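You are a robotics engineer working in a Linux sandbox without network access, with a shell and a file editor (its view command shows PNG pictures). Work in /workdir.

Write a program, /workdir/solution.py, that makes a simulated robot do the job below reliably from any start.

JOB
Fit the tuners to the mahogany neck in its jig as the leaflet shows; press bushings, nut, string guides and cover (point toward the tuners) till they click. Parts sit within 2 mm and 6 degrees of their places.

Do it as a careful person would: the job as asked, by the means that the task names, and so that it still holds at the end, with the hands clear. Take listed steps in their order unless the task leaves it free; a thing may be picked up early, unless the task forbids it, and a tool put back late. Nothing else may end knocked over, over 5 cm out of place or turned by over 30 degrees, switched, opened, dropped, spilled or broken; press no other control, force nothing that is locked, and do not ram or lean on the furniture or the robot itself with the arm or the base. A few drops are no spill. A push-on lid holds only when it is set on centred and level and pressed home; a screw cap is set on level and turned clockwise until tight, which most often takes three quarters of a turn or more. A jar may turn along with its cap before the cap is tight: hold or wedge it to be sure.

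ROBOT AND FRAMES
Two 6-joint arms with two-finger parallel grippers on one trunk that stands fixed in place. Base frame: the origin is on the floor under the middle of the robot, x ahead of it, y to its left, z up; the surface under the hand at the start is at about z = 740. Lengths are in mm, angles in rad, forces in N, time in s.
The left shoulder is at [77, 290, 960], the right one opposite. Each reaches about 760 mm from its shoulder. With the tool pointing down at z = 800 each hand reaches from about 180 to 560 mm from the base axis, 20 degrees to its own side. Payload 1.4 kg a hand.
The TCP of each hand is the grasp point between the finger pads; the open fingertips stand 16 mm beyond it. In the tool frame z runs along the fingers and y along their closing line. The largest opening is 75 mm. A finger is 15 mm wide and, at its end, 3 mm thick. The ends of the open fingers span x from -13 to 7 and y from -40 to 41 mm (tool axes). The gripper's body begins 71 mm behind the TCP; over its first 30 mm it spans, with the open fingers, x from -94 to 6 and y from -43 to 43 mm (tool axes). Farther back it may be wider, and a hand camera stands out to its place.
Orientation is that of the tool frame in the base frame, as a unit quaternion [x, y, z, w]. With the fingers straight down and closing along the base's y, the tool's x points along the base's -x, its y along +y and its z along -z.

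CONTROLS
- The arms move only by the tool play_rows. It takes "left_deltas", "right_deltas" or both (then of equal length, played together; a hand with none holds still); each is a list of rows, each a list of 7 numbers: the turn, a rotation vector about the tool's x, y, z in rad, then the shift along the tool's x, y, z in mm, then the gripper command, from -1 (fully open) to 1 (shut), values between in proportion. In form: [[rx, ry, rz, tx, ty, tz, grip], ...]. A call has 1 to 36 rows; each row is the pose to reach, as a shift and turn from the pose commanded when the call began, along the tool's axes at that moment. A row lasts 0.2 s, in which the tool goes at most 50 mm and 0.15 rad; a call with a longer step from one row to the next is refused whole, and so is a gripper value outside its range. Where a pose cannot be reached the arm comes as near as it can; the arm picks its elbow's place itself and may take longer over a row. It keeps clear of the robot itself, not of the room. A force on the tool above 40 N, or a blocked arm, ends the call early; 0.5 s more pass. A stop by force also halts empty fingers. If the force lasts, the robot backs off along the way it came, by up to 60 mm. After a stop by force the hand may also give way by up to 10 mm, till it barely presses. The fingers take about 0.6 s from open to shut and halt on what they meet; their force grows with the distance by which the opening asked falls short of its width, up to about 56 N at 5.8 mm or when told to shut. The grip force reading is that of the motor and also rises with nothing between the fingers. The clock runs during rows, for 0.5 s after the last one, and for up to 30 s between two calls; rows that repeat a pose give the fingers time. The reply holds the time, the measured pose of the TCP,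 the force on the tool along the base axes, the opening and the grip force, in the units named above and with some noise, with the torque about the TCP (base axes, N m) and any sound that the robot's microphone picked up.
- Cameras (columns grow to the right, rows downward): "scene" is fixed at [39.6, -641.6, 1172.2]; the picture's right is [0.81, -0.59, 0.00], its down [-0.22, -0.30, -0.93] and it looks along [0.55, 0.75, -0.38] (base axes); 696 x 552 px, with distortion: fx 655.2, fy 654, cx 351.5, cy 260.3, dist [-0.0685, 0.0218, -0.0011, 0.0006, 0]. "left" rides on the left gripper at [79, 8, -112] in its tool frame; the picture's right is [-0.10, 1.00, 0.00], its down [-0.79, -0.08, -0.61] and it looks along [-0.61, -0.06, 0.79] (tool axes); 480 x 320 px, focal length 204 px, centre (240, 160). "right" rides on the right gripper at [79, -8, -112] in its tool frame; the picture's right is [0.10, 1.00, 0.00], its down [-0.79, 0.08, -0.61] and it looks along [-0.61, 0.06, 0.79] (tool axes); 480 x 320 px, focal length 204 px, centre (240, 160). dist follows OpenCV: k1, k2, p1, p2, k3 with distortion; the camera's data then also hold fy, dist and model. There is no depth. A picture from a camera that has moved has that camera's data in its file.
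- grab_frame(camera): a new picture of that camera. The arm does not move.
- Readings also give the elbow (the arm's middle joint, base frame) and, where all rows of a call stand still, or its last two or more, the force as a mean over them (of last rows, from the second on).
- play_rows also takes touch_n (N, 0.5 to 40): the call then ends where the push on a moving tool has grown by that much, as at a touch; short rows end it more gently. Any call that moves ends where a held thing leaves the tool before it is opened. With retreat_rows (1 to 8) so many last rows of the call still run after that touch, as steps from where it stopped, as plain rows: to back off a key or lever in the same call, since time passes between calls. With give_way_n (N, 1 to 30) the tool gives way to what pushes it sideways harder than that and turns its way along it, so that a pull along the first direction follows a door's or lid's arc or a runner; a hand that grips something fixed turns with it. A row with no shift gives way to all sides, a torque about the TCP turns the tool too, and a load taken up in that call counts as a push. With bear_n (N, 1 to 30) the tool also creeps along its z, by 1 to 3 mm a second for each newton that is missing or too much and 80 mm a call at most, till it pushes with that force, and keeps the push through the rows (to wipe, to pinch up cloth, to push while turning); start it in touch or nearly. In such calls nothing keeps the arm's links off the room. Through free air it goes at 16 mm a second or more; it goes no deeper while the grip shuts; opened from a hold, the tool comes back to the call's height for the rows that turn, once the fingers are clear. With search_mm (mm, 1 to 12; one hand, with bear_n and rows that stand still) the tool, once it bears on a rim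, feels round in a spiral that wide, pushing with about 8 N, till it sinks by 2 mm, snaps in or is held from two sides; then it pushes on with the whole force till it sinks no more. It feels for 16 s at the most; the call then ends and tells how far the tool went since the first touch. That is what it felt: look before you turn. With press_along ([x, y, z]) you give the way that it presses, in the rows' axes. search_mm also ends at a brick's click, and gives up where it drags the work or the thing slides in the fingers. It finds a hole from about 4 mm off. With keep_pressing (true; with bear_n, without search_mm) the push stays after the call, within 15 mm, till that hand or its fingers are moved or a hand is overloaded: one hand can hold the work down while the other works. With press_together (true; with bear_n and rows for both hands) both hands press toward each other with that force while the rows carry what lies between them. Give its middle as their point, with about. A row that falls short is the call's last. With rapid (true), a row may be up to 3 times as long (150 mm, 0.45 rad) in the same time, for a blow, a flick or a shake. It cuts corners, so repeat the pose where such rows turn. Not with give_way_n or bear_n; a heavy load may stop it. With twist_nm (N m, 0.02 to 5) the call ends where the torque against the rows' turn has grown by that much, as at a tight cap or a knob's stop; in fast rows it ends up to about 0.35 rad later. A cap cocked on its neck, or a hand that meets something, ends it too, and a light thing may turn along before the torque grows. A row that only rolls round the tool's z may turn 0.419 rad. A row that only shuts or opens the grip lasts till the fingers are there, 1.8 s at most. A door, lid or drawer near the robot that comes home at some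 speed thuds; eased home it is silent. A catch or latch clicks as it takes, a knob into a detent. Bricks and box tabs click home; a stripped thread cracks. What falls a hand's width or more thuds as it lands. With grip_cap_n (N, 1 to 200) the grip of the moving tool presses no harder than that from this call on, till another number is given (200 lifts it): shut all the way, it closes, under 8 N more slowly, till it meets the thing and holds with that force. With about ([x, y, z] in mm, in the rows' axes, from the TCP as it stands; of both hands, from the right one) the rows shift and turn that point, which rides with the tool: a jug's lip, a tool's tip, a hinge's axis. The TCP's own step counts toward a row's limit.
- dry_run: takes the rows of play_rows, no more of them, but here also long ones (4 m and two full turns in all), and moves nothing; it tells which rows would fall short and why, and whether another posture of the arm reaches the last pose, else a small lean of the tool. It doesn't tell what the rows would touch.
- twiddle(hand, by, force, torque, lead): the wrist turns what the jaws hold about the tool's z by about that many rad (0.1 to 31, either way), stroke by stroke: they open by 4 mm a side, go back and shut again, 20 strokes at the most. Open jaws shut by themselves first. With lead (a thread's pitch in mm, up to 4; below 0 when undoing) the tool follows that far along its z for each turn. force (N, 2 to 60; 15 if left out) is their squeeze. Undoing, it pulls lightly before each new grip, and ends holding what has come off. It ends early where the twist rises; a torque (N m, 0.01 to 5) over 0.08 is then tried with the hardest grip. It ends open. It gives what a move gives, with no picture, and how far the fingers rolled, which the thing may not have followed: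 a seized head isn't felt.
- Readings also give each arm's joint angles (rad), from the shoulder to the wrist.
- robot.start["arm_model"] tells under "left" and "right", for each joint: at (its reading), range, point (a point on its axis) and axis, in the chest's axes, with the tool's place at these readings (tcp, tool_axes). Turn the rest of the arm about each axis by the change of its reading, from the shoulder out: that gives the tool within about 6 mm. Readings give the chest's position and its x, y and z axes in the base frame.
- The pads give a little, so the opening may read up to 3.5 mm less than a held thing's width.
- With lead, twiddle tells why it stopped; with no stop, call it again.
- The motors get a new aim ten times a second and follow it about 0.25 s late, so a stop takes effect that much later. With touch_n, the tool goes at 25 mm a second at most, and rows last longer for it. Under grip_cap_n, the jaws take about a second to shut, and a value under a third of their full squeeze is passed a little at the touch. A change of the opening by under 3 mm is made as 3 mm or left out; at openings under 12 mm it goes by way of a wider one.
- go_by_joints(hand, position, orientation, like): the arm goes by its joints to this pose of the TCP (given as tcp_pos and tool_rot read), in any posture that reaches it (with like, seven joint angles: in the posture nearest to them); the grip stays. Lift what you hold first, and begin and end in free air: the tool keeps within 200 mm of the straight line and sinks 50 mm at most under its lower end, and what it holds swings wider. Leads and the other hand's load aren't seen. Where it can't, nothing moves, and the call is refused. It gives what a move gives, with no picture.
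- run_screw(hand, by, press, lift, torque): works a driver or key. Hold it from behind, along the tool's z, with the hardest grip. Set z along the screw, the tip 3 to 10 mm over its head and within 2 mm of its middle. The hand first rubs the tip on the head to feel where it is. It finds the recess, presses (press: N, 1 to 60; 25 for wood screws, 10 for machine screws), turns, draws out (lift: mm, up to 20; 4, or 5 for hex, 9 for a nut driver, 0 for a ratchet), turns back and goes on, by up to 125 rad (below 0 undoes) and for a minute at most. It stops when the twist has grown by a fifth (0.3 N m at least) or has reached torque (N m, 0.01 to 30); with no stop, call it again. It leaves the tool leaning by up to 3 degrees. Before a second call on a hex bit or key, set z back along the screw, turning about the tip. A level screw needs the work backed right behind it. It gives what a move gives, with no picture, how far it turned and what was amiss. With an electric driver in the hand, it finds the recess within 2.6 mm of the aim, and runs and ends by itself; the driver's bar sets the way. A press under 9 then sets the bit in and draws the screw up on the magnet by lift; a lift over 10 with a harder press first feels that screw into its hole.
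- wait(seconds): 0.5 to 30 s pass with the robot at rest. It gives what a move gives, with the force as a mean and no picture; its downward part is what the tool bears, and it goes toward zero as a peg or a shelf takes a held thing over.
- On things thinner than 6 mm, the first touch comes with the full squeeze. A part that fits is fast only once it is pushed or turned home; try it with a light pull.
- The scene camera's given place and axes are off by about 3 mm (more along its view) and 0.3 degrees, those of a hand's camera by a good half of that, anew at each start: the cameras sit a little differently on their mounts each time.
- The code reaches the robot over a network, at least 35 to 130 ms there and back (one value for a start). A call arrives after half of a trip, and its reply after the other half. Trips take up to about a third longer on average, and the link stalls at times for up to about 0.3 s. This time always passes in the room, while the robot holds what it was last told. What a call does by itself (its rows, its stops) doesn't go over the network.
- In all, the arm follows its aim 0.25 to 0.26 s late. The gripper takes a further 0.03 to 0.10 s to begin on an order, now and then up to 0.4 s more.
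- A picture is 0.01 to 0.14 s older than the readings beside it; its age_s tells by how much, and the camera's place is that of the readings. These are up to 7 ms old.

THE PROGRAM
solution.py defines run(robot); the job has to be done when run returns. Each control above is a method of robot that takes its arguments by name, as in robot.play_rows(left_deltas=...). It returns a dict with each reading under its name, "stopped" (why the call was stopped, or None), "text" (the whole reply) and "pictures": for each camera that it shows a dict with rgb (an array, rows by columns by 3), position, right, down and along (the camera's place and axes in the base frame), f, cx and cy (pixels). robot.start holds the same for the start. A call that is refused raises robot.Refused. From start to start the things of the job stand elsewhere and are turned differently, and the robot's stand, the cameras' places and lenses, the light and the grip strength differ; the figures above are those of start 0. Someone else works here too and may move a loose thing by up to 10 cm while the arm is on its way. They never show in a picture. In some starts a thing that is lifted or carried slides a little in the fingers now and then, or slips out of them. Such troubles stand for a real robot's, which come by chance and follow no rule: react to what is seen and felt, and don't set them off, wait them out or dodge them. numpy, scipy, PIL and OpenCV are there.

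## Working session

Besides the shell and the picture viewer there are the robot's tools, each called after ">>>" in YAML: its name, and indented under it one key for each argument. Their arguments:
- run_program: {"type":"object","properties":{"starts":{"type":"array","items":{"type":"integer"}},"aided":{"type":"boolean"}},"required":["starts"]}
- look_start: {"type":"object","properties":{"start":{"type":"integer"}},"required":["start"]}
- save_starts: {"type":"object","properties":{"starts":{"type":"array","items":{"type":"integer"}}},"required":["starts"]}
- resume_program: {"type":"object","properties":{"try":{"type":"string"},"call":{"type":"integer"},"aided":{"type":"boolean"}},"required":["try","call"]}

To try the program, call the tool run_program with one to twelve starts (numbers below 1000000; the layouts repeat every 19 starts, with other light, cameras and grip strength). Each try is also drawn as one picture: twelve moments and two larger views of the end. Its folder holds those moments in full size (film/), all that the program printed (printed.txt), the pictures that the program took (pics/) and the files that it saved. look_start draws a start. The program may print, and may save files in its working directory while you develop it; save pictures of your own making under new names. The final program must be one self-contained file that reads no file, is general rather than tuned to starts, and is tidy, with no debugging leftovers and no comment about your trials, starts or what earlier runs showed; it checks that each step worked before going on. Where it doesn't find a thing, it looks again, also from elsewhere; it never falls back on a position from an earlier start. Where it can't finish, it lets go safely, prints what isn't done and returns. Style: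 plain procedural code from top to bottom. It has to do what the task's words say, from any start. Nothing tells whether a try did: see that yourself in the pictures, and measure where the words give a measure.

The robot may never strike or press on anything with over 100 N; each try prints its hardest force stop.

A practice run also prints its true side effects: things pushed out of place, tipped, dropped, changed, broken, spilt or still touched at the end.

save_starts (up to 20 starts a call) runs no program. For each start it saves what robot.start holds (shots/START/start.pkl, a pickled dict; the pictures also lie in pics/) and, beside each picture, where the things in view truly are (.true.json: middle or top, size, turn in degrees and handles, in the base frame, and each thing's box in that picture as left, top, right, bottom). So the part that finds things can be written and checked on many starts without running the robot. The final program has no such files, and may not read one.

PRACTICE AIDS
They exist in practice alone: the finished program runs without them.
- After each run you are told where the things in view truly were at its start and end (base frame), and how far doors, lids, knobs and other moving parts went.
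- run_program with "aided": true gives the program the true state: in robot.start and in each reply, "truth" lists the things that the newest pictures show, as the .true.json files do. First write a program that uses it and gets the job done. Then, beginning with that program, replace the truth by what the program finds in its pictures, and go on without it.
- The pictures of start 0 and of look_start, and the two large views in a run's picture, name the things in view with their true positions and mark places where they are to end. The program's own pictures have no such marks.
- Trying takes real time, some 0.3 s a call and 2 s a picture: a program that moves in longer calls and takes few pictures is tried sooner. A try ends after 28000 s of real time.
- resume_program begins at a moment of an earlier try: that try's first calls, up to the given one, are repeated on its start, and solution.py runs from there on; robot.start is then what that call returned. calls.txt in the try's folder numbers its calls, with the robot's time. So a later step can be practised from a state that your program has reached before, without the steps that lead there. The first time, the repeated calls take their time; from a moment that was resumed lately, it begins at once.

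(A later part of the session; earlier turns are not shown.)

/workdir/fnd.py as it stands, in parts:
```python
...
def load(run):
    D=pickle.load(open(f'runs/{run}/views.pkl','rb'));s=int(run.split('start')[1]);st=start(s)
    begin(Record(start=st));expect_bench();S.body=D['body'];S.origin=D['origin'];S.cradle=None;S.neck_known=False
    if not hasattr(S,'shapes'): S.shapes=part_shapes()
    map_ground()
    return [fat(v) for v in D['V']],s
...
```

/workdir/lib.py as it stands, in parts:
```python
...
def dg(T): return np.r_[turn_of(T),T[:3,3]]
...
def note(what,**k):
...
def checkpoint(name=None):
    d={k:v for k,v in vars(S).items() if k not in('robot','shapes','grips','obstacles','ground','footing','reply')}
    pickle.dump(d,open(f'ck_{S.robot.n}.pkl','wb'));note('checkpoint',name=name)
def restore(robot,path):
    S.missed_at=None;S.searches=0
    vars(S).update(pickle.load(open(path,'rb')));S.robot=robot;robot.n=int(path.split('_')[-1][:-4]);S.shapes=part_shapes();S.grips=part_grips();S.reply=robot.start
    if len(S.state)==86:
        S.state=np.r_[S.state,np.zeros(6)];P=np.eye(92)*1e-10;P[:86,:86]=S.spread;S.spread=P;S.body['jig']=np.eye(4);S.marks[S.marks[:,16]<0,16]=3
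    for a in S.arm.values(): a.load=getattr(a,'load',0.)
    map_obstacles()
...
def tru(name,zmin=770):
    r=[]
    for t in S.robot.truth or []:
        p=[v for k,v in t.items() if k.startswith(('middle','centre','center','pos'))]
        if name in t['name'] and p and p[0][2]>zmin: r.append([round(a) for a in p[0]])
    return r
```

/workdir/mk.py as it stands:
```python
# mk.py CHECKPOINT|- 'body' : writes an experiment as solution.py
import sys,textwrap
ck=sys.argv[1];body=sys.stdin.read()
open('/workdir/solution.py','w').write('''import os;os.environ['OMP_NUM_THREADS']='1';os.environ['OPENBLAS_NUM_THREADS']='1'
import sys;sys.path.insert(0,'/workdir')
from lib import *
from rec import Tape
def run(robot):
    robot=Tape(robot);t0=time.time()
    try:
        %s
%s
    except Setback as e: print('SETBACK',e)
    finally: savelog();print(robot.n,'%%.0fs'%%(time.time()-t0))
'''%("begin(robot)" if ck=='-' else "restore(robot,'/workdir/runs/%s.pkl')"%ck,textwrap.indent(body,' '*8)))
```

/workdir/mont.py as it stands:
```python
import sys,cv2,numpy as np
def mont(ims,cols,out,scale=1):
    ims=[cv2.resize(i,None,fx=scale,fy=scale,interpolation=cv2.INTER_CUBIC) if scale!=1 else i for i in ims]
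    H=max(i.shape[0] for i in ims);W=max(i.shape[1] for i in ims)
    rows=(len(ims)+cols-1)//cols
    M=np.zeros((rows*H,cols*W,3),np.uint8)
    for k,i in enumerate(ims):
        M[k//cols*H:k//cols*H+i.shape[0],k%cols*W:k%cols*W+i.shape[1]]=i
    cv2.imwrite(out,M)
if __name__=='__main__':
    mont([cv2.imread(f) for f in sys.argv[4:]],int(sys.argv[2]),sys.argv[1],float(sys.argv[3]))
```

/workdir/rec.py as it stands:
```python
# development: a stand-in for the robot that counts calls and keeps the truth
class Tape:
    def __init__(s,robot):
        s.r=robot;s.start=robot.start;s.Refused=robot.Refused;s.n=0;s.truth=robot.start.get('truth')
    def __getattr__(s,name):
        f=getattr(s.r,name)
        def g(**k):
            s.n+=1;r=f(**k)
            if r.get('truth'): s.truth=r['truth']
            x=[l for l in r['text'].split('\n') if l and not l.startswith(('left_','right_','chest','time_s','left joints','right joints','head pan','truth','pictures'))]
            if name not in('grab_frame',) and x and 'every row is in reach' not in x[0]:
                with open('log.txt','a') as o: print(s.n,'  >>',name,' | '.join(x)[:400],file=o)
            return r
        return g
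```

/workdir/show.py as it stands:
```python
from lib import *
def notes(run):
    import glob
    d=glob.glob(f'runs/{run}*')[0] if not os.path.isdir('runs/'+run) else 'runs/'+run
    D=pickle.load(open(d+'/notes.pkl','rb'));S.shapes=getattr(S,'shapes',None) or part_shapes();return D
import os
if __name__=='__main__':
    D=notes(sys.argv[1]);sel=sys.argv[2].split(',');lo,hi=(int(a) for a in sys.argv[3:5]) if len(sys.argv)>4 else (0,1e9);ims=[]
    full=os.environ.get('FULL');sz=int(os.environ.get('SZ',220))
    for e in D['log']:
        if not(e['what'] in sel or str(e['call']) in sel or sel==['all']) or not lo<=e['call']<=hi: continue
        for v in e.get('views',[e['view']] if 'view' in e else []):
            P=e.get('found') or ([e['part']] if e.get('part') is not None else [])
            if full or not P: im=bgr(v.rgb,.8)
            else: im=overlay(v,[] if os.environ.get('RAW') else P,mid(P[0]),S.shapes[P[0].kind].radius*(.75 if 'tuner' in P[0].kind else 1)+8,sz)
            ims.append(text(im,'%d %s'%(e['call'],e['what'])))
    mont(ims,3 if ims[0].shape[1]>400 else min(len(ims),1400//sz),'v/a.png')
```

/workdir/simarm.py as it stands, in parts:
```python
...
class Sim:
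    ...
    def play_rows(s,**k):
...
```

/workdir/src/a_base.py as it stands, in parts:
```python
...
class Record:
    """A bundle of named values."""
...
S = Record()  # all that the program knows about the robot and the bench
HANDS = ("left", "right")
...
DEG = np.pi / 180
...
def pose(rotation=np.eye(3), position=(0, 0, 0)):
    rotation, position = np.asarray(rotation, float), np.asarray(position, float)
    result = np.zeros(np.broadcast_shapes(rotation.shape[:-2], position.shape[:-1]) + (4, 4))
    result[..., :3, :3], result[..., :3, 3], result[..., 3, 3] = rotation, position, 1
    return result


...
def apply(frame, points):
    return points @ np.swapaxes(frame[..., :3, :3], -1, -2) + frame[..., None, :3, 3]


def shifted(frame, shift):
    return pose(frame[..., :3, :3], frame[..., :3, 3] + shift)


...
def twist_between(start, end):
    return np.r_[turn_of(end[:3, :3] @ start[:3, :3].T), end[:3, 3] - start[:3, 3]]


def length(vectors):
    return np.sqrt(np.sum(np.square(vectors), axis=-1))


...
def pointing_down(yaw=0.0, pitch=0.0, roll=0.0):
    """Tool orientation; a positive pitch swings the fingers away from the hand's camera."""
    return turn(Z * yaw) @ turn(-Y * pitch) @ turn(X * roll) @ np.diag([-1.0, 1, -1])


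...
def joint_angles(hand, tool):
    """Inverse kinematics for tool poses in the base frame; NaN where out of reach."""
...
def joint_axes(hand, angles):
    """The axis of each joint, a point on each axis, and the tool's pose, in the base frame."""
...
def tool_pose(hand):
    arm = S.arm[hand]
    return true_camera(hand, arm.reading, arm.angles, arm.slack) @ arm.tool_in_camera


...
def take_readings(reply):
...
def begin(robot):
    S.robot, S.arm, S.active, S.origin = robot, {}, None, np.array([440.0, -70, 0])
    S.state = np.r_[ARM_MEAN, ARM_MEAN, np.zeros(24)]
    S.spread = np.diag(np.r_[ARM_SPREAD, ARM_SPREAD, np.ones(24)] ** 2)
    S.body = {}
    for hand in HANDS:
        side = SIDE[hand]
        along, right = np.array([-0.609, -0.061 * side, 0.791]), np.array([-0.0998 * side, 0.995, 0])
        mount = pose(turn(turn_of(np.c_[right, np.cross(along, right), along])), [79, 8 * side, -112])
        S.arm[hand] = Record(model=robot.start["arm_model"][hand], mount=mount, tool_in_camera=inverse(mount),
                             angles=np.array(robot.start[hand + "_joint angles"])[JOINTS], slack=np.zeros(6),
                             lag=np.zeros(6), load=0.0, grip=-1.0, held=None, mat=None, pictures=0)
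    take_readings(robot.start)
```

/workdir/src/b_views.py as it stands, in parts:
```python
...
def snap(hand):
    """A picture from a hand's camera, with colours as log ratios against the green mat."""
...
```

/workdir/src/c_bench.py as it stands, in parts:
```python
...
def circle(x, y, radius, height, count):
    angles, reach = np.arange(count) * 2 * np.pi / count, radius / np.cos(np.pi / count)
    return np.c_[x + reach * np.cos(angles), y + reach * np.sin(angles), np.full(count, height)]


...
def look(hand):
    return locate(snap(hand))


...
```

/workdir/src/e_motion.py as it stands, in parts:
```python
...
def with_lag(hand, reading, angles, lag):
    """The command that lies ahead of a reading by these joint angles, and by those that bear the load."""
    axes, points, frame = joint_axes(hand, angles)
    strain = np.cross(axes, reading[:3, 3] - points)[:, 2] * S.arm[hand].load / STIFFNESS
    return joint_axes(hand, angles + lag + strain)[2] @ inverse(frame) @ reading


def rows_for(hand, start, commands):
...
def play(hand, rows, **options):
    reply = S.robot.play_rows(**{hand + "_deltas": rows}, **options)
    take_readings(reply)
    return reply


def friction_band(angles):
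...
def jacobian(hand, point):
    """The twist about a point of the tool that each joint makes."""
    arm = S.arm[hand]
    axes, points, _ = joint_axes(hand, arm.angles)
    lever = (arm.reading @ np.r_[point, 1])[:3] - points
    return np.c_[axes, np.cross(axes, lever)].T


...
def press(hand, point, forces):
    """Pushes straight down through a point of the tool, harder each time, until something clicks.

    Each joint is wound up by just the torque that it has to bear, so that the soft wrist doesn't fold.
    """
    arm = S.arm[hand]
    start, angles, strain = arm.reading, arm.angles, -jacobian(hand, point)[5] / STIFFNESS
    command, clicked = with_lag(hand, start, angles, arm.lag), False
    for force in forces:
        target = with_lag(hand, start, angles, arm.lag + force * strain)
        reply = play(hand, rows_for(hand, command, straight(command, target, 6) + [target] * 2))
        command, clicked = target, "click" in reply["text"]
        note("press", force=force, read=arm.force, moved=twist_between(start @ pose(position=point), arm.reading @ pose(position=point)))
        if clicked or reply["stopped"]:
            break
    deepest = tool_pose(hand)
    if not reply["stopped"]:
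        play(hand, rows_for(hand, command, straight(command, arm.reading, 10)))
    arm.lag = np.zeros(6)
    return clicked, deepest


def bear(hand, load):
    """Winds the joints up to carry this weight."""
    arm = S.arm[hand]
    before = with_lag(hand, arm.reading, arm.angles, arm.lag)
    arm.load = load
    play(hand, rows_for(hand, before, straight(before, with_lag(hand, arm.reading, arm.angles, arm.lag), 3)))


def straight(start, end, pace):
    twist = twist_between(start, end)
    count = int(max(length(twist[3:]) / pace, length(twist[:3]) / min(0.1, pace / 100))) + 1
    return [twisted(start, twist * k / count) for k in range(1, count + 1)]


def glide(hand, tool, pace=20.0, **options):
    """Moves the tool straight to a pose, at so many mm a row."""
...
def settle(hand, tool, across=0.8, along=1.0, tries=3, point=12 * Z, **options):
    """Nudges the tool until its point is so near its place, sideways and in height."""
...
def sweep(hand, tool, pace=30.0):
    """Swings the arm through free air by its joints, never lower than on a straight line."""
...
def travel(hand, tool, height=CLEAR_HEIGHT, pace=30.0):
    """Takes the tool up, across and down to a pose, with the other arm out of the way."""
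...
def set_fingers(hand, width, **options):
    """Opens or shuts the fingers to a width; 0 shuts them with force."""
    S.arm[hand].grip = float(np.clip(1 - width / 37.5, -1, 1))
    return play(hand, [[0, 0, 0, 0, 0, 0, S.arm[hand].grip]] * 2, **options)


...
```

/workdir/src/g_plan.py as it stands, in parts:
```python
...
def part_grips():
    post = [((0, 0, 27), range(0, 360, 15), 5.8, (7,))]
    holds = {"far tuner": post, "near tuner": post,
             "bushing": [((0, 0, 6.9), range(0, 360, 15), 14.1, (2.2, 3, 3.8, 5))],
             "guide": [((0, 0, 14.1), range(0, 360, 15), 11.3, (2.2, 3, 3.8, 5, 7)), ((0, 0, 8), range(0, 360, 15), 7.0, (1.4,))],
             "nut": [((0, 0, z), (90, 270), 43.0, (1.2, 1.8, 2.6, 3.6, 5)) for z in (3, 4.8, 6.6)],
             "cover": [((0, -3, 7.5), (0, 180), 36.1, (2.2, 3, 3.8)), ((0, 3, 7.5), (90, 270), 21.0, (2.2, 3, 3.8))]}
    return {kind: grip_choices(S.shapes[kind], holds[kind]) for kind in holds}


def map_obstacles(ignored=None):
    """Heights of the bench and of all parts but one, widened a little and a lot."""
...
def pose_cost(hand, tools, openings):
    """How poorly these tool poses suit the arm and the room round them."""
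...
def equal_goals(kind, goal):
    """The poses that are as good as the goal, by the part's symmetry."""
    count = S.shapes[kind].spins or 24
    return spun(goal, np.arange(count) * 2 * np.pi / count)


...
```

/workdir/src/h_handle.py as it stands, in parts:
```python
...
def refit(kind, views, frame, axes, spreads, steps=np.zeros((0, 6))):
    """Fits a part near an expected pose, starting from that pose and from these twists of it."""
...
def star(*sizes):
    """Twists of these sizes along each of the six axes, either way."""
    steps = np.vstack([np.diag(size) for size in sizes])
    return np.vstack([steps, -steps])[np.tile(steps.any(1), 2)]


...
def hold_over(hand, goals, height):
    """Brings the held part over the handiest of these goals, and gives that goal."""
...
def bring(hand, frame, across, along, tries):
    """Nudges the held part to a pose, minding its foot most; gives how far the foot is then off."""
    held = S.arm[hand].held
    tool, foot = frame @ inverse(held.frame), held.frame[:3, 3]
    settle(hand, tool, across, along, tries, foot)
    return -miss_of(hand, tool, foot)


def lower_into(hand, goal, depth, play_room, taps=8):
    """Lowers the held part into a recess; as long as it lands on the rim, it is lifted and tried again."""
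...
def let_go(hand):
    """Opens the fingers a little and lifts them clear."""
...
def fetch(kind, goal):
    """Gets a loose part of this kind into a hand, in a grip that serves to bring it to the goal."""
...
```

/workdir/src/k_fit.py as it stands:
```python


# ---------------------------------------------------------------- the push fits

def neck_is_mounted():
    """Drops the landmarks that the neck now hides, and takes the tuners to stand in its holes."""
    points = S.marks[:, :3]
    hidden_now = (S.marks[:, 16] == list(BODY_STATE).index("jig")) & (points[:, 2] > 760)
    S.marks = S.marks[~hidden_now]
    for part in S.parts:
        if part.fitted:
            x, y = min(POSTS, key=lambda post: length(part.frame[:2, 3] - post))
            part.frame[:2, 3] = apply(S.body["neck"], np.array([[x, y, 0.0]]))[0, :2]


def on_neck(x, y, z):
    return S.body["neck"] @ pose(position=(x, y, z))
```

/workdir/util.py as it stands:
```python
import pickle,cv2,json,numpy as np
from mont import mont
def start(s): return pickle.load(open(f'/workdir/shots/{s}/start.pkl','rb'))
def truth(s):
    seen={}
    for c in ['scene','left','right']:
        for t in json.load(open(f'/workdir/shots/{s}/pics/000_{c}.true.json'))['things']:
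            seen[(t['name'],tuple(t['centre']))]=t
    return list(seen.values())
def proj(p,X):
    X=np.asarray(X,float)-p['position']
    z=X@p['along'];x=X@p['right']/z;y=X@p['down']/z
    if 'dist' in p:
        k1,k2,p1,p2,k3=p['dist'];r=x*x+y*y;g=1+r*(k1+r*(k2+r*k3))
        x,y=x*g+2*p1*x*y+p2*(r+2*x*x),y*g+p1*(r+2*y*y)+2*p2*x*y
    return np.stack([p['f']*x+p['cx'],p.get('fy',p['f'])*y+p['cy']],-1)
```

View /workdir/v/a.png

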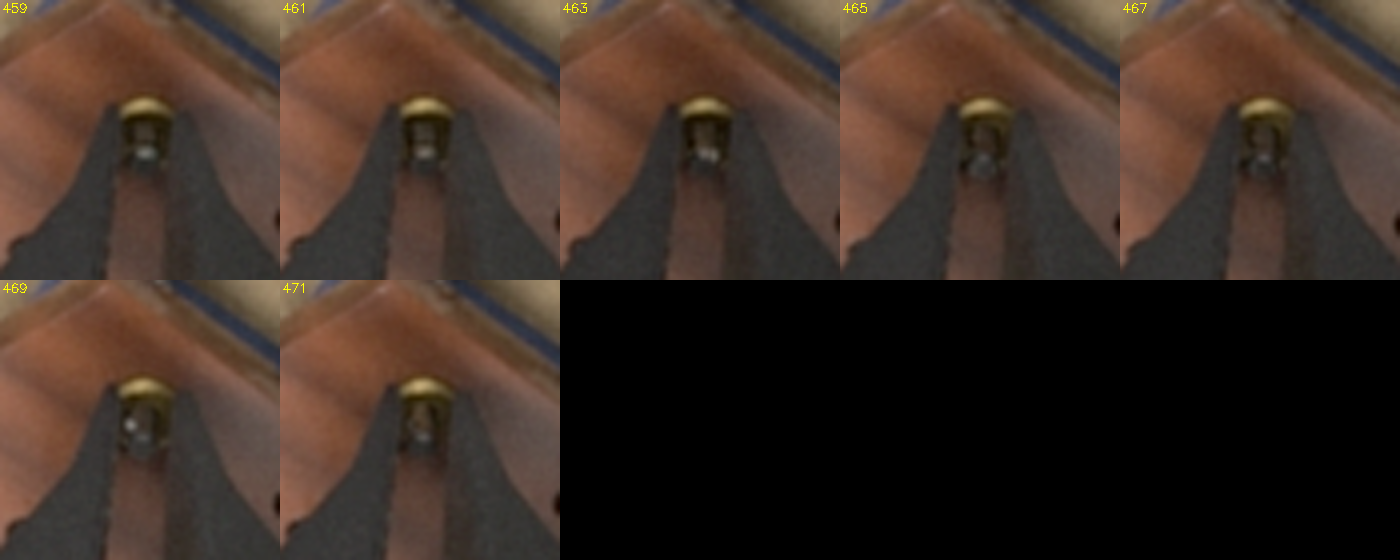

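```bash
cd /workdir
python - <<'E'
p='src/e_motion.py';s=open(p).read()
s=s.replace('''    reply = S.robot.play_rows(**{hand + "_deltas": rows}, **options)
    take_readings(reply)
    return reply
''','''    reply = S.robot.play_rows(**{hand + "_deltas": rows}, **options)
    take_readings(reply)
    S.clicks += any(sound in line for line in reply["text"].splitlines() if "heard" in line for sound in ("snap", "click"))
    return reply
''')
old=s[s.index('    command, clicked = with_lag(hand, start, angles, arm.lag), False'):s.index('def bear(')]
s=s.replace(old,'''    command, clicks = with_lag(hand, start, angles, arm.lag), S.clicks
    for force in forces:
        target = with_lag(hand, start, angles, arm.lag + force * strain)
        reply = play(hand, rows_for(hand, command, straight(command, target, 6) + [target] * 2))
        command = target
        note("press", force=force, read=arm.force, moved=twist_between(start @ pose(position=point), arm.reading @ pose(position=point)))
        if S.clicks > clicks or reply["stopped"]:
            break
    if not reply["stopped"]:
        play(hand, rows_for(hand, command, straight(command, start, 10)))
    arm.lag = np.zeros(6)


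''')
open(p,'w').write(s)
p='src/a_base.py';s=open(p).read()
s=s.replace("    S.body = {}\n","    S.body, S.clicks = {}, 0\n")
open(p,'w').write(s)
p='lib.py';s=open(p).read()
s=s.replace("S.missed_at=None;S.searches=0","S.missed_at=None;S.searches=0;S.clicks=0")
open(p,'w').write(s)
p='src/g_plan.py';s=open(p).read()
s=s.replace('''"nut": [((0, 0, z), (90, 270), 43.0, (1.2, 1.8, 2.6, 3.6, 5)) for z in (3, 4.8, 6.6)],''','''"nut": [((0, 0, z), (90, 270), 43.0, (1.2, 1.8, 2.6, 3.6, 5)) for z in (3, 4.8, 6.6)] + [((0, 0, 8), (0, 180), 4.9, (1.4, 2.2, 3))],''')
open(p,'w').write(s)
E
cat >> src/k_fit.py <<'E'


# For each push fit: how far above home the part first meets its place, where it is let go, how near it
# has to be aimed, the height of the face to press on, and the fingers' opening for that.
FITS = {"bushing": Record(entry=18.2, release=4.5, aim=0.6, face=9.0, opening=9.0),
        "nut": Record(entry=6.0, release=2.0, aim=0.6, face=9.6, opening=0.0),
        "cover": Record(entry=6.1, release=3.0, aim=0.6, face=8.95, opening=0.0),
        "guide": Record(entry=6.4, release=2.0, aim=0.6, face=15.8, opening=0.0)}


def pressing_poses(top):
    """Tool poses with the fingertips' lowest edge on a point, and where that edge is in the tool."""
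    choices = np.array([(yaw, pitch) for yaw in range(0, 360, 10) for pitch in range(0, 41, 5)]) * DEG
    rotations = np.array([pointing_down(yaw, pitch) for yaw, pitch in choices])
    edges = np.outer(np.interp(choices[:, 1], [0, 10 * DEG], [0, -4.8]), X) + 16 * Z
    return pose(rotations, top - np.einsum("nij,nj->ni", rotations, edges)), edges


def press_home(part, goal):
    fit = FITS[part.kind]
    map_obstacles(part)
    tools, edges = pressing_poses(goal[:3, 3] + (fit.face + 1.3) * Z)
    costs = {hand: pose_cost(hand, tools, fit.opening) - 0.5 * (hand == S.active) for hand in HANDS}
    hand = min(HANDS, key=lambda each: costs[each].min())
    k = costs[hand].argmin()
    note("pressplan", hand=hand, cost=costs[hand][k], yaw=k // 9 * 10, pitch=k % 9 * 5)
    tool, edge = tools[k], edges[k]
    S.arm[hand].grip = 1 - 25 / 37.5
    travel(hand, shifted(tool, 24 * Z), 825)
    settle(hand, shifted(tool, 14 * Z), 2, 2, 2, edge, pace=5)
    view = look(hand)
    seen = refit(part.kind, [view], shifted(goal, 1.3 * Z), np.eye(3), [0.08, 0.08, 0.02, 0.5, 0.5, 2], star([0, 0, 0, 0, 0, 2]))
    note("standing", view=view, part=seen, off=twist_between(goal, seen.frame))
    set_fingers(hand, fit.opening)
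    settle(hand, shifted(tool, 10 * Z), 1.0, 1.5, 4, edge)
    settle(hand, shifted(tool, 3 * Z), 1.0, 1.5, 3, edge)
    settle(hand, shifted(tool, 0.3 * Z), 1.5, 1.0, 2, edge)
    note("touch", view=look(hand), part=seen)
    press(hand, edge, (5, 10, 15, 20, 24, 28))
    glide(hand, shifted(tool, 20 * Z), 6)
    set_fingers(hand, 25)
    view = look(hand)
    seen = refit(part.kind, [view], goal, np.eye(3), [0.08, 0.08, 0.02, 0.5, 0.5, 2], star([0, 0, 0, 0, 0, 2]))
    note("pressed", view=view, part=seen, off=twist_between(goal, seen.frame), clicks=S.clicks)
    part.frame, part.fitted = seen.frame, True


def fit_part(kind, place):
    fit = FITS[kind]
    hand = fetch(kind, shifted(on_neck(*place), fit.release * Z))
    checkpoint()
    goal = hold_over(hand, equal_goals(kind, shifted(on_neck(*place), fit.release * Z)), fit.entry - fit.release + 7)
    goal = pose(goal[:3, :3], on_neck(*place)[:3, 3])
    lower_into(hand, shifted(goal, max(fit.entry - 6, fit.release) * Z), min(6, fit.entry - fit.release), fit.aim)
    bring(hand, shifted(goal, fit.release * Z), 3, 1, 2)
    part = let_go(hand)
    checkpoint()
    press_home(part, goal)
E
python mk.py 028_start0/ck_404 <<'E'
S.parts=[p for p in S.parts if p.frame[0,3]>-210]
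fit_part("guide",(-19,70.2,14-6.4));checkpoint()
note("tru",t=tru("guide"))
fit_part("cover",(0,74,14-6.1));checkpoint()
note("tru",t=tru("cover"))
E
```

```text
(no output)
```

>>> resume_program:
  try: "runs/028_start0"
  call: 404
  aided: true

```text
start 0: the program ran to its end; ended at 717 s after 168 calls; force stops 0; side effects: none; picture: runs/032_start0/film.png
truly, at the start (base frame, mm): mahogany neck middle [605.0, 210.0, 777.0], turned -89.0 degrees; bass side tuner middle [390.0, -178.0, 767.0], turned -9.0 degrees; bass side tuner middle [501.0, -172.0, 767.0], turned 24.0 degrees; bass side tuner middle [565.0, -140.0, 767.0], turned -104.0 degrees; treble side tuner middle [362.0, -264.0, 767.0], turned -27.0 degrees; treble side tuner middle [474.0, -252.0, 767.0], turned -153.0 degrees; treble side tuner middle [578.0, -270.0, 767.0], turned 39.0 degrees; tuner bushing middle [352.0, 190.0, 753.0], turned 86.0 degrees; tuner bushing middle [398.0, 351.0, 744.0], turned 168.0 degrees; tuner bushing middle [396.0, -75.0, 744.0], turned -90.0 degrees; tuner bushing middle [382.0, 43.0, 753.0], turned 158.0 degrees; tuner bushing middle [392.0, 246.0, 746.0], turned 94.0 degrees; tuner bushing middle [375.0, -12.0, 753.0], turned -56.0 degrees; bone nut middle [395.0, 410.0, 742.0], turned 178.0 degrees; truss rod cover middle [332.0, 259.0, 751.0], turned 0.0 degrees; string guide middle [317.0, 328.0, 744.0], turned 25.0 degrees
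truly, at the end (base frame, mm): mahogany neck middle [494.0, 222.0, 783.0], turned -90.0 degrees; bass side tuner middle [528.0, -59.0, 777.0], turned -90.0 degrees; bass side tuner middle [528.0, -19.0, 777.0], turned -90.0 degrees; bass side tuner middle [528.0, 21.0, 777.0], turned -90.0 degrees; treble side tuner middle [456.0, -19.0, 777.0], turned 90.0 degrees; treble side tuner middle [457.0, 21.0, 777.0], turned 90.0 degrees; treble side tuner middle [456.0, -59.0, 777.0], turned 90.0 degrees; tuner bushing middle [352.0, 190.0, 753.0], turned 86.0 degrees; tuner bushing middle [398.0, 351.0, 744.0], turned 168.0 degrees; tuner bushing middle [437.0, -112.0, 744.0], turned -85.0 degrees; tuner bushing middle [382.0, 43.0, 753.0], turned 158.0 degrees; tuner bushing middle [392.0, 246.0, 746.0], turned 94.0 degrees; tuner bushing middle [375.0, -12.0, 753.0], turned -56.0 degrees; bone nut middle [395.0, 410.0, 742.0], turned 178.0 degrees; truss rod cover middle [493.0, 58.0, 783.0], turned -90.0 degrees; string guide middle [317.0, 328.0, 744.0], turned 25.0 degrees
572 112s
```

```bash
cd /workdir; cat runs/032*/log.txt | grep -v 'nudge\|settle' | cut -c1-260| head -80; SZ=170 python show.py 032 all
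```

```text
415 inspect views=m149/65%,m121/41% part=<guide [-86.8 144.7 741.8] t73 c0.63 e0.21> found=<guide [-86.6 143.3 741.9] t73 c0.81 e0.32>
415 plan move=hand=left width=11.30 direct=True cost=2.62
422 before view=m145/41% part=<guide [-86.1 144.4 741.9] t73 c1.14 e0.27> change=[-0.   0.  -0.1  0.5  1.1  0. ]
431 shut miss=[-0.3 -0.1  0.3  0.5 -0.8 -0.5] width=9.40
432 checkpoint name=None
439 held view=m291/60% part=<guide [-19.7  71.6 791.5] t0 c0.00 e0.00>
444 tap before=[ 0.1 -0.4 -0.1] off=[ 1.2 -1.1  2.1]
448 checkpoint name=None
448 pressplan hand=left cost=-0.22 yaw=330 pitch=20
452 standing view=m129/37% part=<guide [-19.2  71.6 778.9] t3 c0.67 e0.40> off=[-1.6  2.1 -0.  -0.4 -0.3  0.9]
462 touch view=m149/42% part=<guide [-19.2  71.6 778.9] t3 c0.67 e0.40>
463 press force=5 read=[ 0.1 -0.9  9.5] moved=[ 0.1 -0.4 -0.  -0.5  0.7 -1. ]
464 press force=10 read=[-1.7  1.5 12.7] moved=[ 0.3 -0.2 -0.1 -1.   1.1 -2.4]
465 press force=15 read=[-2.   2.  18.1] moved=[ 0.7 -0.2 -0.1 -2.   2.  -3.9]
466 press force=20 read=[-2.2  0.7 23.9] moved=[ 1.2  0.1  0.  -2.4  3.4 -4.9]
467 press force=24 read=[-1.6  2.8 25.8] moved=[ 1.8  0.7 -0.  -5.6  5.4 -9.4]
468 press force=28 read=[-1.8  0.4 28.4] moved=[  2.    0.9  -0.   -6.8   6.9 -12.1]
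472 pressed view=m149/42% part=<guide [-18.2  72.7 777.8] t3 c0.66 e0.44> off=[ 2.2 -1.9  0.   0.7  0.7 -0.2] clicks=0
472 checkpoint name=None
472 tru t=
482 inspect views=m106/52%,m161/72% part=<cover [-159.1  277.9  746.4] t38 c0.73 e0.54> found=<cover [-159.2  276.5  745.6] t38 c0.69 e0.63>
482 plan move=hand=left width=21.00 direct=False cost=8.62
488 before view=m219/55% part=<cover [-159.3  277.1  745.6] t38 c0.12 e0.70> change=[-0.1 -0.   0.1 -0.   0.6 -0. ]
495 shut miss=[-0.3 -0.3  0.1  0.3  0.4  0.5] width=18.00
504 held view=m126/75% part=<cover [-107.4 -144.8  759.6] t1 c0.00 e0.00>
521 inspect views=m160/45%,m115/52% part=<cover [-106.7 -150.7  750.1] t1 c0.00 e0.00> found=<cover [-107.3 -148.8  749.6] t0 c0.88 e0.76>
521 plan move=hand=left width=36.10 direct=True cost=3.85
529 before view=m79/81% part=<cover [-107.8 -148.8  749.6] t0 c0.58 e0.67> change=[ 0.3 -0.   0.3 -0.5  0.1 -0. ]
533 shut miss=[ 0.3  0.1 -0.4  0.7 -3.2  1.3] width=34.60
534 checkpoint name=None
540 held view=m122/32% part=<cover [  1.3  77.  789.8] t0 c0.00 e0.00>
542 tap before=[-0.1 -0.4 -0.6] off=[ 0.8 -0.1  3.5]
547 tap before=[ 0.3  0.3 -0.7] off=[ 2.6 -2.1  4.5]
552 tap before=[-2.3  0.8 -2.1] off=[-2.7  1.2  1. ]
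554 checkpoint name=None
554 pressplan hand=left cost=0.31 yaw=320 pitch=15
557 standing view=m140/41% part=<cover [  0.6  76.2 779.8] t1 c0.57 e0.42> off=[-0.4  1.1 -0.3  0.4  0.5  1.4]
564 touch view=m132/41% part=<cover [  0.6  76.2 779.8] t1 c0.57 e0.42>
565 press force=5 read=[-2.9  1.9  6.5] moved=[ 0.1  0.1 -0.1  0.1  0.2 -1.1]
566 press force=10 read=[-1.7 -0.3 11.6] moved=[ 0.6  0.4 -0.  -0.5  1.1 -2.7]
567 press force=15 read=[ 0.5  0.  17.8] moved=[ 0.8  0.4 -0.1 -0.8  1.2 -3.6]
568   >> play_rows heard: snap
568 press force=20 read=[ 0.7 -0.6 21.6] moved=[ 1.1  0.4 -0.1 -1.1  1.7 -5.1]
572 pressed view=m157/43% part=<cover [  0.9  76.8 777.9] t2 c0.66 e0.50> off=[ 2.1  0.4  0.6  0.7  1.1 -0.4] clicks=1
572 checkpoint name=None
572 tru t=493,58,783
```

View /workdir/v/a.png

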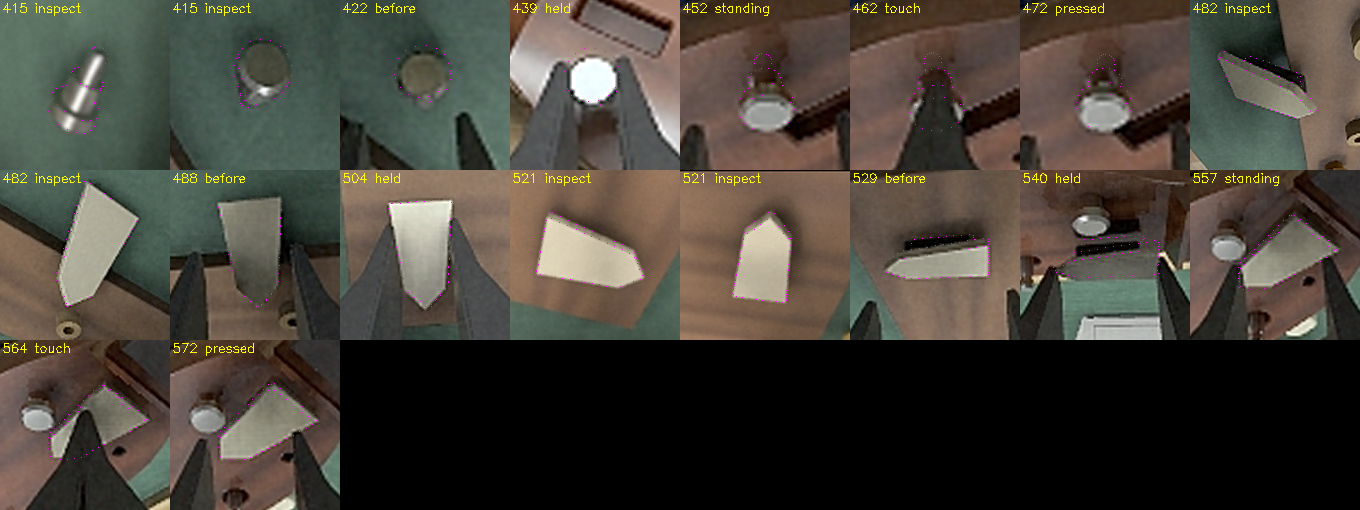

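```bash
cd /workdir; cat >> lib.py <<'E'
def trf(name,zmin=770): return str([(t['centre'],t.get('tilt'),t.get('foot_top_z')) for t in S.robot.truth or [] if name in t['name'] and t['centre'][2]>zmin])
def presstest(hand,tip,forces,name,eye=None,part=None):
    arm=S.arm[hand]
    start, angles, strain = arm.reading, arm.angles, -jacobian(hand, tip)[5] / STIFFNESS
    command = with_lag(hand, start, angles, arm.lag);c=S.clicks
    for force in forces:
        target = with_lag(hand, start, angles, arm.lag + force * strain)
        reply = play(hand, rows_for(hand, command, straight(command, target, 6) + [target] * 2))
        command=target
        note("ptest",view=look(eye) if eye else snap(hand),part=part,force=force,read=arm.force,moved=twist_between(start @ pose(position=tip), arm.reading @ pose(position=tip)),tr=trf(name))
        if S.clicks>c or reply["stopped"]: break
    if not reply["stopped"]: play(hand, rows_for(hand, command, straight(command, start, 10)))
    arm.lag=np.zeros(6)
    note("ptest",view=look(eye) if eye else snap(hand),part=part,tr=trf(name))
E
python mk.py 032_start0/ck_572 <<'E'
kind="guide";place=(19,70.2,14-6.4);fit=FITS[kind]
hand = fetch(kind, shifted(on_neck(*place), fit.release * Z))
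goal = hold_over(hand, equal_goals(kind, shifted(on_neck(*place), fit.release * Z)), fit.entry - fit.release + 7)
goal = pose(goal[:3, :3], on_neck(*place)[:3, 3])
note("tool",t=dg(tool_pose(hand)),held=dg(S.arm[hand].held.frame),tr=trf("guide"))
checkpoint()
lower_into(hand, shifted(goal, max(fit.entry - 6, fit.release) * Z), min(6, fit.entry - fit.release), fit.aim)
bring(hand, shifted(goal, 1.3 * Z), 3, 1, 2)
checkpoint()
held=S.arm[hand].held
presstest(hand,held.frame[:3,3],(0,5,10,15,20,24,28),"guide",None,Record(kind=kind,frame=goal))
E
```

```text
(no output)
```

>>> resume_program:
  try: "runs/032_start0"
  call: 572
  aided: true

```text
start 0: the program ran to its end; ended at 732 s after 11 calls; force stops 0; side effects: none; picture: runs/033_start0/film.png
truly, at the start (base frame, mm): mahogany neck middle [605.0, 210.0, 777.0], turned -89.0 degrees; bass side tuner middle [390.0, -178.0, 767.0], turned -9.0 degrees; bass side tuner middle [501.0, -172.0, 767.0], turned 24.0 degrees; bass side tuner middle [565.0, -140.0, 767.0], turned -104.0 degrees; treble side tuner middle [362.0, -264.0, 767.0], turned -27.0 degrees; treble side tuner middle [474.0, -252.0, 767.0], turned -153.0 degrees; treble side tuner middle [578.0, -270.0, 767.0], turned 39.0 degrees; tuner bushing middle [352.0, 190.0, 753.0], turned 86.0 degrees; tuner bushing middle [398.0, 351.0, 744.0], turned 168.0 degrees; tuner bushing middle [396.0, -75.0, 744.0], turned -90.0 degrees; tuner bushing middle [382.0, 43.0, 753.0], turned 158.0 degrees; tuner bushing middle [392.0, 246.0, 746.0], turned 94.0 degrees; tuner bushing middle [375.0, -12.0, 753.0], turned -56.0 degrees; bone nut middle [395.0, 410.0, 742.0], turned 178.0 degrees; truss rod cover middle [332.0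, 259.0, 751.0], turned 0.0 degrees; string guide middle [317.0, 328.0, 744.0], turned 25.0 degrees
truly, at the end (base frame, mm): mahogany neck middle [494.0, 222.0, 783.0], turned -90.0 degrees; bass side tuner middle [528.0, -59.0, 777.0], turned -90.0 degrees; bass side tuner middle [528.0, -19.0, 777.0], turned -90.0 degrees; bass side tuner middle [528.0, 21.0, 777.0], turned -90.0 degrees; treble side tuner middle [456.0, -19.0, 777.0], turned 90.0 degrees; treble side tuner middle [457.0, 21.0, 777.0], turned 90.0 degrees; treble side tuner middle [456.0, -59.0, 777.0], turned 90.0 degrees; tuner bushing middle [352.0, 190.0, 753.0], turned 86.0 degrees; tuner bushing middle [398.0, 351.0, 744.0], turned 168.0 degrees; tuner bushing middle [437.0, -112.0, 744.0], turned -85.0 degrees; tuner bushing middle [382.0, 43.0, 753.0], turned 158.0 degrees; tuner bushing middle [392.0, 246.0, 746.0], turned 94.0 degrees; tuner bushing middle [375.0, -12.0, 753.0], turned -56.0 degrees; bone nut middle [395.0, 410.0, 742.0], turned 178.0 degrees; truss rod cover middle [493.0, 58.0, 783.0], turned -90.0 degrees; string guide middle [317.0, 328.0, 744.0], turned 25.0 degrees
SETBACK the left arm can't get at the guide
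583 7s
```

```bash
cd /workdir; cat runs/033*/log.txt | grep -v 'nudge\|settle' | cut -c1-260| head -80; SZ=170 python show.py 033 all
```

```text
582 inspect views=m134/87%,m133/83% part=<guide [-167.2  349.4  741.8] t73 c0.58 e0.22> found=<guide [-168.   348.4  741.9] t73 c0.75 e0.34>
582 plan move=hand=left width=11.30 direct=True cost=5.05
583   >> dry_run left hand would fall short: row 5, 6 (row 5: the arm would meet the robot's body; short by 7.0 mm and 0.052 rad; no clear posture reaches the last pose from here; it does with the tool turned by [-0.087, 0.244, -0.017] rad about the base axes)
```

View /workdir/v/a.png

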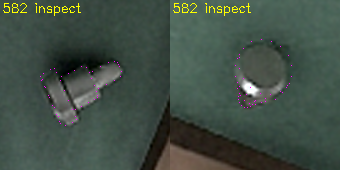

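```bash
cd /workdir; python mk.py - <<'E'
rng=np.random.default_rng(1);S.origin=np.zeros(3);R=[]
sweep("right",PARKED["right"])
sweep("left",pose(pointing_down(0.0),(380,300,900)))
while len(R)<900:
    T=pose(pointing_down(rng.uniform(-np.pi,np.pi),rng.uniform(-0.6,1.0),0),(rng.uniform(150,400),rng.uniform(-150,520),rng.uniform(750,860)))
    q=joint_angles("left",T)
    if np.isnan(q).any() or (q<LOWER+.06).any() or (q>UPPER-.06).any(): continue
    arm=S.arm["left"]
    way=[joint_axes("left",a)[2] for a in np.linspace(arm.angles,q,5)[1:-1]]+[T]
    try: r=robot.r.dry_run(left_deltas=rows_for("left",arm.reading,way))
    except robot.Refused: continue
    R.append((T,q,[l for l in r['text'].split('\n') if 'fall short' in l or 'in reach' in l]))
pickle.dump((R,S.arm['left'].model),open('body.pkl','wb'))
E
```

```text
(no output)
```

>>> run_program:
  starts: [0]
  aided: true

```text
start 0: the program ran to its end; ended at 103 s after 902 calls; force stops 0; side effects: none; picture: runs/034_start0/film.png
truly, at the start (base frame, mm): mahogany neck middle [605.0, 210.0, 777.0], turned -89.0 degrees; bass side tuner middle [390.0, -178.0, 767.0], turned -9.0 degrees; bass side tuner middle [501.0, -172.0, 767.0], turned 24.0 degrees; bass side tuner middle [565.0, -140.0, 767.0], turned -104.0 degrees; treble side tuner middle [362.0, -264.0, 767.0], turned -27.0 degrees; treble side tuner middle [474.0, -252.0, 767.0], turned -153.0 degrees; treble side tuner middle [578.0, -270.0, 767.0], turned 39.0 degrees; tuner bushing middle [352.0, 190.0, 753.0], turned 86.0 degrees; tuner bushing middle [398.0, 351.0, 744.0], turned 168.0 degrees; tuner bushing middle [396.0, -75.0, 744.0], turned -90.0 degrees; tuner bushing middle [382.0, 43.0, 753.0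], turned 158.0 degrees; tuner bushing middle [392.0, 246.0, 746.0], turned 94.0 degrees; tuner bushing middle [375.0, -12.0, 753.0], turned -56.0 degrees; bone nut middle [395.0, 410.0, 742.0], turned 178.0 degrees; truss rod cover middle [332.0, 259.0, 751.0], turned 0.0 degrees; string guide middle [317.0, 328.0, 744.0], turned 25.0 degrees
truly, at the end (base frame, mm): mahogany neck middle [605.0, 210.0, 777.0], turned -89.0 degrees; bass side tuner middle [390.0, -178.0, 767.0], turned -9.0 degrees; bass side tuner middle [501.0, -172.0, 767.0], turned 24.0 degrees; treble side tuner middle [362.0, -264.0, 767.0], turned -27.0 degrees; treble side tuner middle [474.0, -252.0, 767.0], turned -153.0 degrees; treble side tuner middle [578.0, -270.0, 767.0], turned 39.0 degrees; tuner bushing middle [352.0, 190.0, 753.0], turned 86.0 degrees; tuner bushing middle [398.0, 351.0, 744.0], turned 168.0 degrees; tuner bushing middle [396.0, -75.0, 744.0], turned -90.0 degrees; tuner bushing middle [382.0, 43.0, 753.0], turned 158.0 degrees; tuner bushing middle [392.0, 246.0, 746.0], turned 94.0 degrees; tuner bushing middle [375.0, -12.0, 753.0], turned -56.0 degrees; bone nut middle [395.0, 410.0, 742.0], turned 178.0 degrees; truss rod cover middle [332.0, 259.0, 751.0], turned 0.0 degrees; string guide middle [317.0, 328.0, 744.0], turned 25.0 degrees; string guide middle [409.0, 133.0, 744.0], turned 160.0 degrees
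2 70s
```

```bash
cd /workdir; cat > t.py <<'E'
from lib import *
import re,collections
R,model=pickle.load(open('runs/034_start0/body.pkl','rb'))
S.arm={'left':Record(model=model)}
print(collections.Counter(re.sub(r'[-\d.]+','',r[2][0])[:90] for r in R).most_common(8))
bad=np.array(["robot's body" in r[2][0] and re.search(r'row (\d, )*4 ',r[2][0]) is not None for r in R]);ok=np.array(['in reach' in r[2][0] for r in R])
T=np.array([r[0] for r in R]);Q=np.array([r[1] for r in R])
P=np.array([joint_axes('left',q)[1] for q in Q])
pts={'tcp':T[:,:3,3],'cam':apply(T,np.array([[95.,0,-112]]))[:,0],'back':apply(T,np.array([[-94.,0,-90]]))[:,0],'wrist':apply(T,WRIST[None])[:,0],'j4':P[:,3],'elbow':P[:,2]}
ims=[]
for n,p in pts.items():
    im=np.full((420,460,3),255,np.uint8)
    for a,b,o in zip(p,bad,ok):
        if b or o: cv2.circle(im,(int((a[1]+250)/2),int((a[0]+250)/2)),2,(0,0,255) if b else (0,160,0),-1)
    for x in range(-200,600,100): cv2.putText(im,str(x),(0,(x+250)//2),0,.4,(0,0,0));cv2.putText(im,str(x),((x+250)//2,10),0,.4,(0,0,0))
    cv2.putText(im,n,(300,400),0,.6,(0,0,0));ims.append(im)
mont(ims,3,'v/a.png');print(bad.sum(),ok.sum())
E
python t.py
```

```text
[('every row is in reach', 636), ("left hand would fall short: row  (row : the arm would meet the robot's body; short by  mm ", 241), ("left hand would fall short: row ,  (row : the arm would meet the robot's body; short by  m", 23)]
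264 636
```

View /workdir/v/a.png

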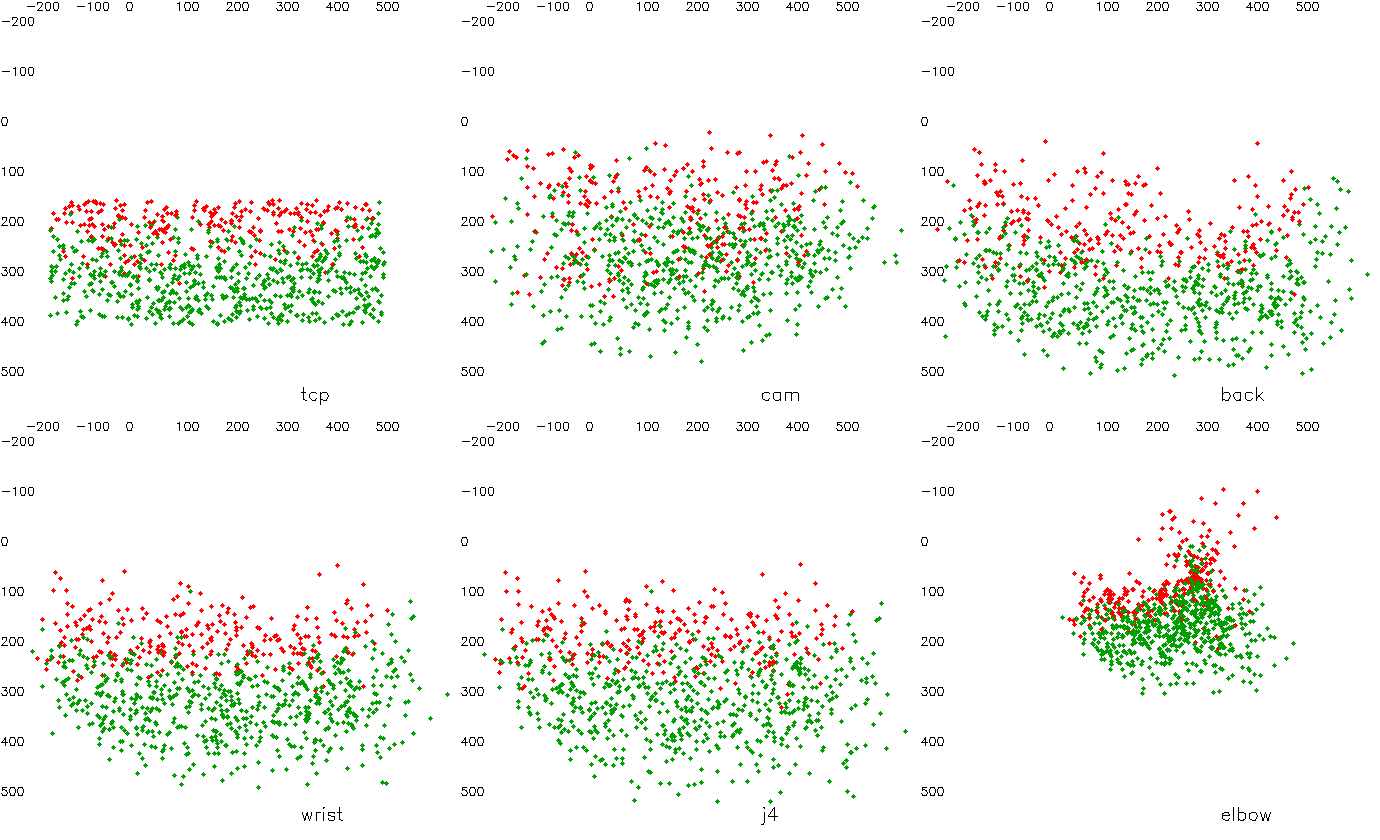

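```bash
cd /workdir; cat > t.py <<'E'
from lib import *
import re
from scipy.optimize import minimize
R,model=pickle.load(open('runs/034_start0/body.pkl','rb'))
bad=np.array(["robot's body" in r[2][0] for r in R])
T=np.array([r[0] for r in R])
def margin(p,T=T):
    X0,Y0,Z0,Z1=p[:4];B=p[4:].reshape(-1,4)
    P=apply(T,B[:,:3])
    d=np.stack([P[...,0]-X0,abs(P[...,1])-Y0,np.maximum(Z0-P[...,2],P[...,2]-Z1)],-1)
    sd=length(np.maximum(d,0))+np.minimum(d.max(-1),0)
    return (sd-B[:,3]).min(1)
p0=np.r_[150,400,880,960, -70,0,-85,60, 80,0,-112,40, -43,0,-167,45, -20,0,-30,30.]
best=None;rng=np.random.default_rng(0)
for k in range(6):
    p=p0+rng.normal(0,15,len(p0))*(k>0)
    for s in (12,5,2.5):
        f=lambda p: np.logaddexp(0,np.where(bad,1,-1)*margin(p)/s).sum()+np.sum(((p-p0)/np.r_[[150]*4,[25]*16])**2)
        p=minimize(f,p,method='BFGS',options=dict(maxiter=80)).x
    print(round(f(p),1),np.sum((margin(p)<0)!=bad),p.round().astype(int).tolist())
    if best is None or f(p)<best[0]: best=f(p),p
m=margin(best[1]);print(np.sort(m[bad])[-12:],np.sort(m[~bad])[:12])
sh=np.array([float(re.search(r'short by ([\d.]+)',r[2][0]).group(1)) for r,b in zip(R,bad) if b]);print(np.corrcoef(sh,m[bad])[0,1])
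E
python t.py
```

```text
129.1 36 [145, 413, 818, 839, -37, 1, -57, 91, 90, -10, -108, 28, 62, 15, -122, 47, -20, 0, -30, 30]
76.5 24 [161, 433, 798, 843, -57, -19, -82, 56, 82, 8, -111, 27, -47, 22, -112, 65, -22, 3, -32, 59]
106.5 33 [144, 413, 795, 831, -37, 1, -50, 93, 88, 8, -113, 40, -43, 0, -167, 45, -20, 0, -30, 30]
107.4 37 [147, 417, 799, 838, -37, 1, -54, 89, 84, 8, -116, 37, -43, 0, -167, 45, -20, 0, -30, 30]
93.1 26 [158, 427, 794, 845, -29, 5, -41, 69, 80, 9, -115, 29, -53, -15, -94, 65, -20, 0, -30, 30]
70.9 23 [150, 423, 791, 827, -43, -2, -74, 89, 87, 9, -107, 38, -43, 0, -167, 45, -19, 4, -6, 62]
[-0.18  0.29  0.56  0.85  2.23  4.26  4.42  5.16  6.19  9.52 10.41 15.74] [-12.29  -7.91  -6.11  -5.56  -4.85  -4.65  -2.88  -2.    -1.62  -0.78  -0.66  -0.02]
-0.6473678125832367
```

```bash
cd /workdir; cat > t.py <<'E'
from lib import *
import re
from scipy.optimize import minimize
R,model=pickle.load(open('runs/034_start0/body.pkl','rb'))
bad=np.array(["robot's body" in r[2][0] for r in R])
T=np.array([r[0] for r in R])
def margin(p,T=T):
    X0,Y0,Z1=p[:3];B=p[3:].reshape(-1,3)
    P=apply(T,np.c_[B[:,0],0*B[:,0],B[:,1]])
    d=np.stack([P[...,0]-X0,abs(P[...,1])-Y0,P[...,2]-Z1],-1)
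    sd=length(np.maximum(d,0))+np.minimum(d.max(-1),0)
    return (sd-B[:,2]).min(1)
rng=np.random.default_rng(0)
for p0 in (np.r_[150,420,830, -43,-80,89, 85,-110,35, -15,-5,55.],np.r_[150,420,830, -43,-80,89, 85,-110,35, -15,-5,55.,-43,-167,45]):
  best=None
  for k in range(10):
    p=p0+rng.normal(0,15,len(p0))*(k>0)
    for s in (10,4,2):
        f=lambda p: np.logaddexp(0,np.where(bad,1,-1)*margin(p)/s).sum()+np.sum(((p-p0)/40)**2)
        p=minimize(f,p,method='BFGS',options=dict(maxiter=80)).x
    if best is None or f(p)<best[0]: best=f(p),p
  p=best[1];print(round(f(p),1),np.sum((margin(p)<0)!=bad),p.round().astype(int).tolist())
  m=margin(best[1]);print(np.sort(m[bad])[-12:],np.sort(m[~bad])[:12])
E
python t.py
```

```text
92.4 25 [146, 418, 828, -44, -77, 92, 92, -109, 37, -19, -10, 66]
[ 0.78  1.94  2.26  2.63  3.36  3.42  4.3   7.09  8.94  9.73 13.61 14.43] [-27.97 -12.8  -10.06  -6.72  -6.21  -4.5   -4.17  -3.49  -3.22  -1.83  -1.47  -0.46]
92.3 25 [146, 418, 829, -44, -77, 93, 92, -110, 37, -18, -7, 65, -43, -167, 45]
[ 0.7   1.91  2.31  2.95  2.97  3.47  4.18  6.39  8.93  8.99 13.84 14.36] [-28.04 -12.92 -10.2   -6.87  -6.23  -4.32  -4.01  -3.34  -2.15  -1.96  -1.81  -1.24]
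```

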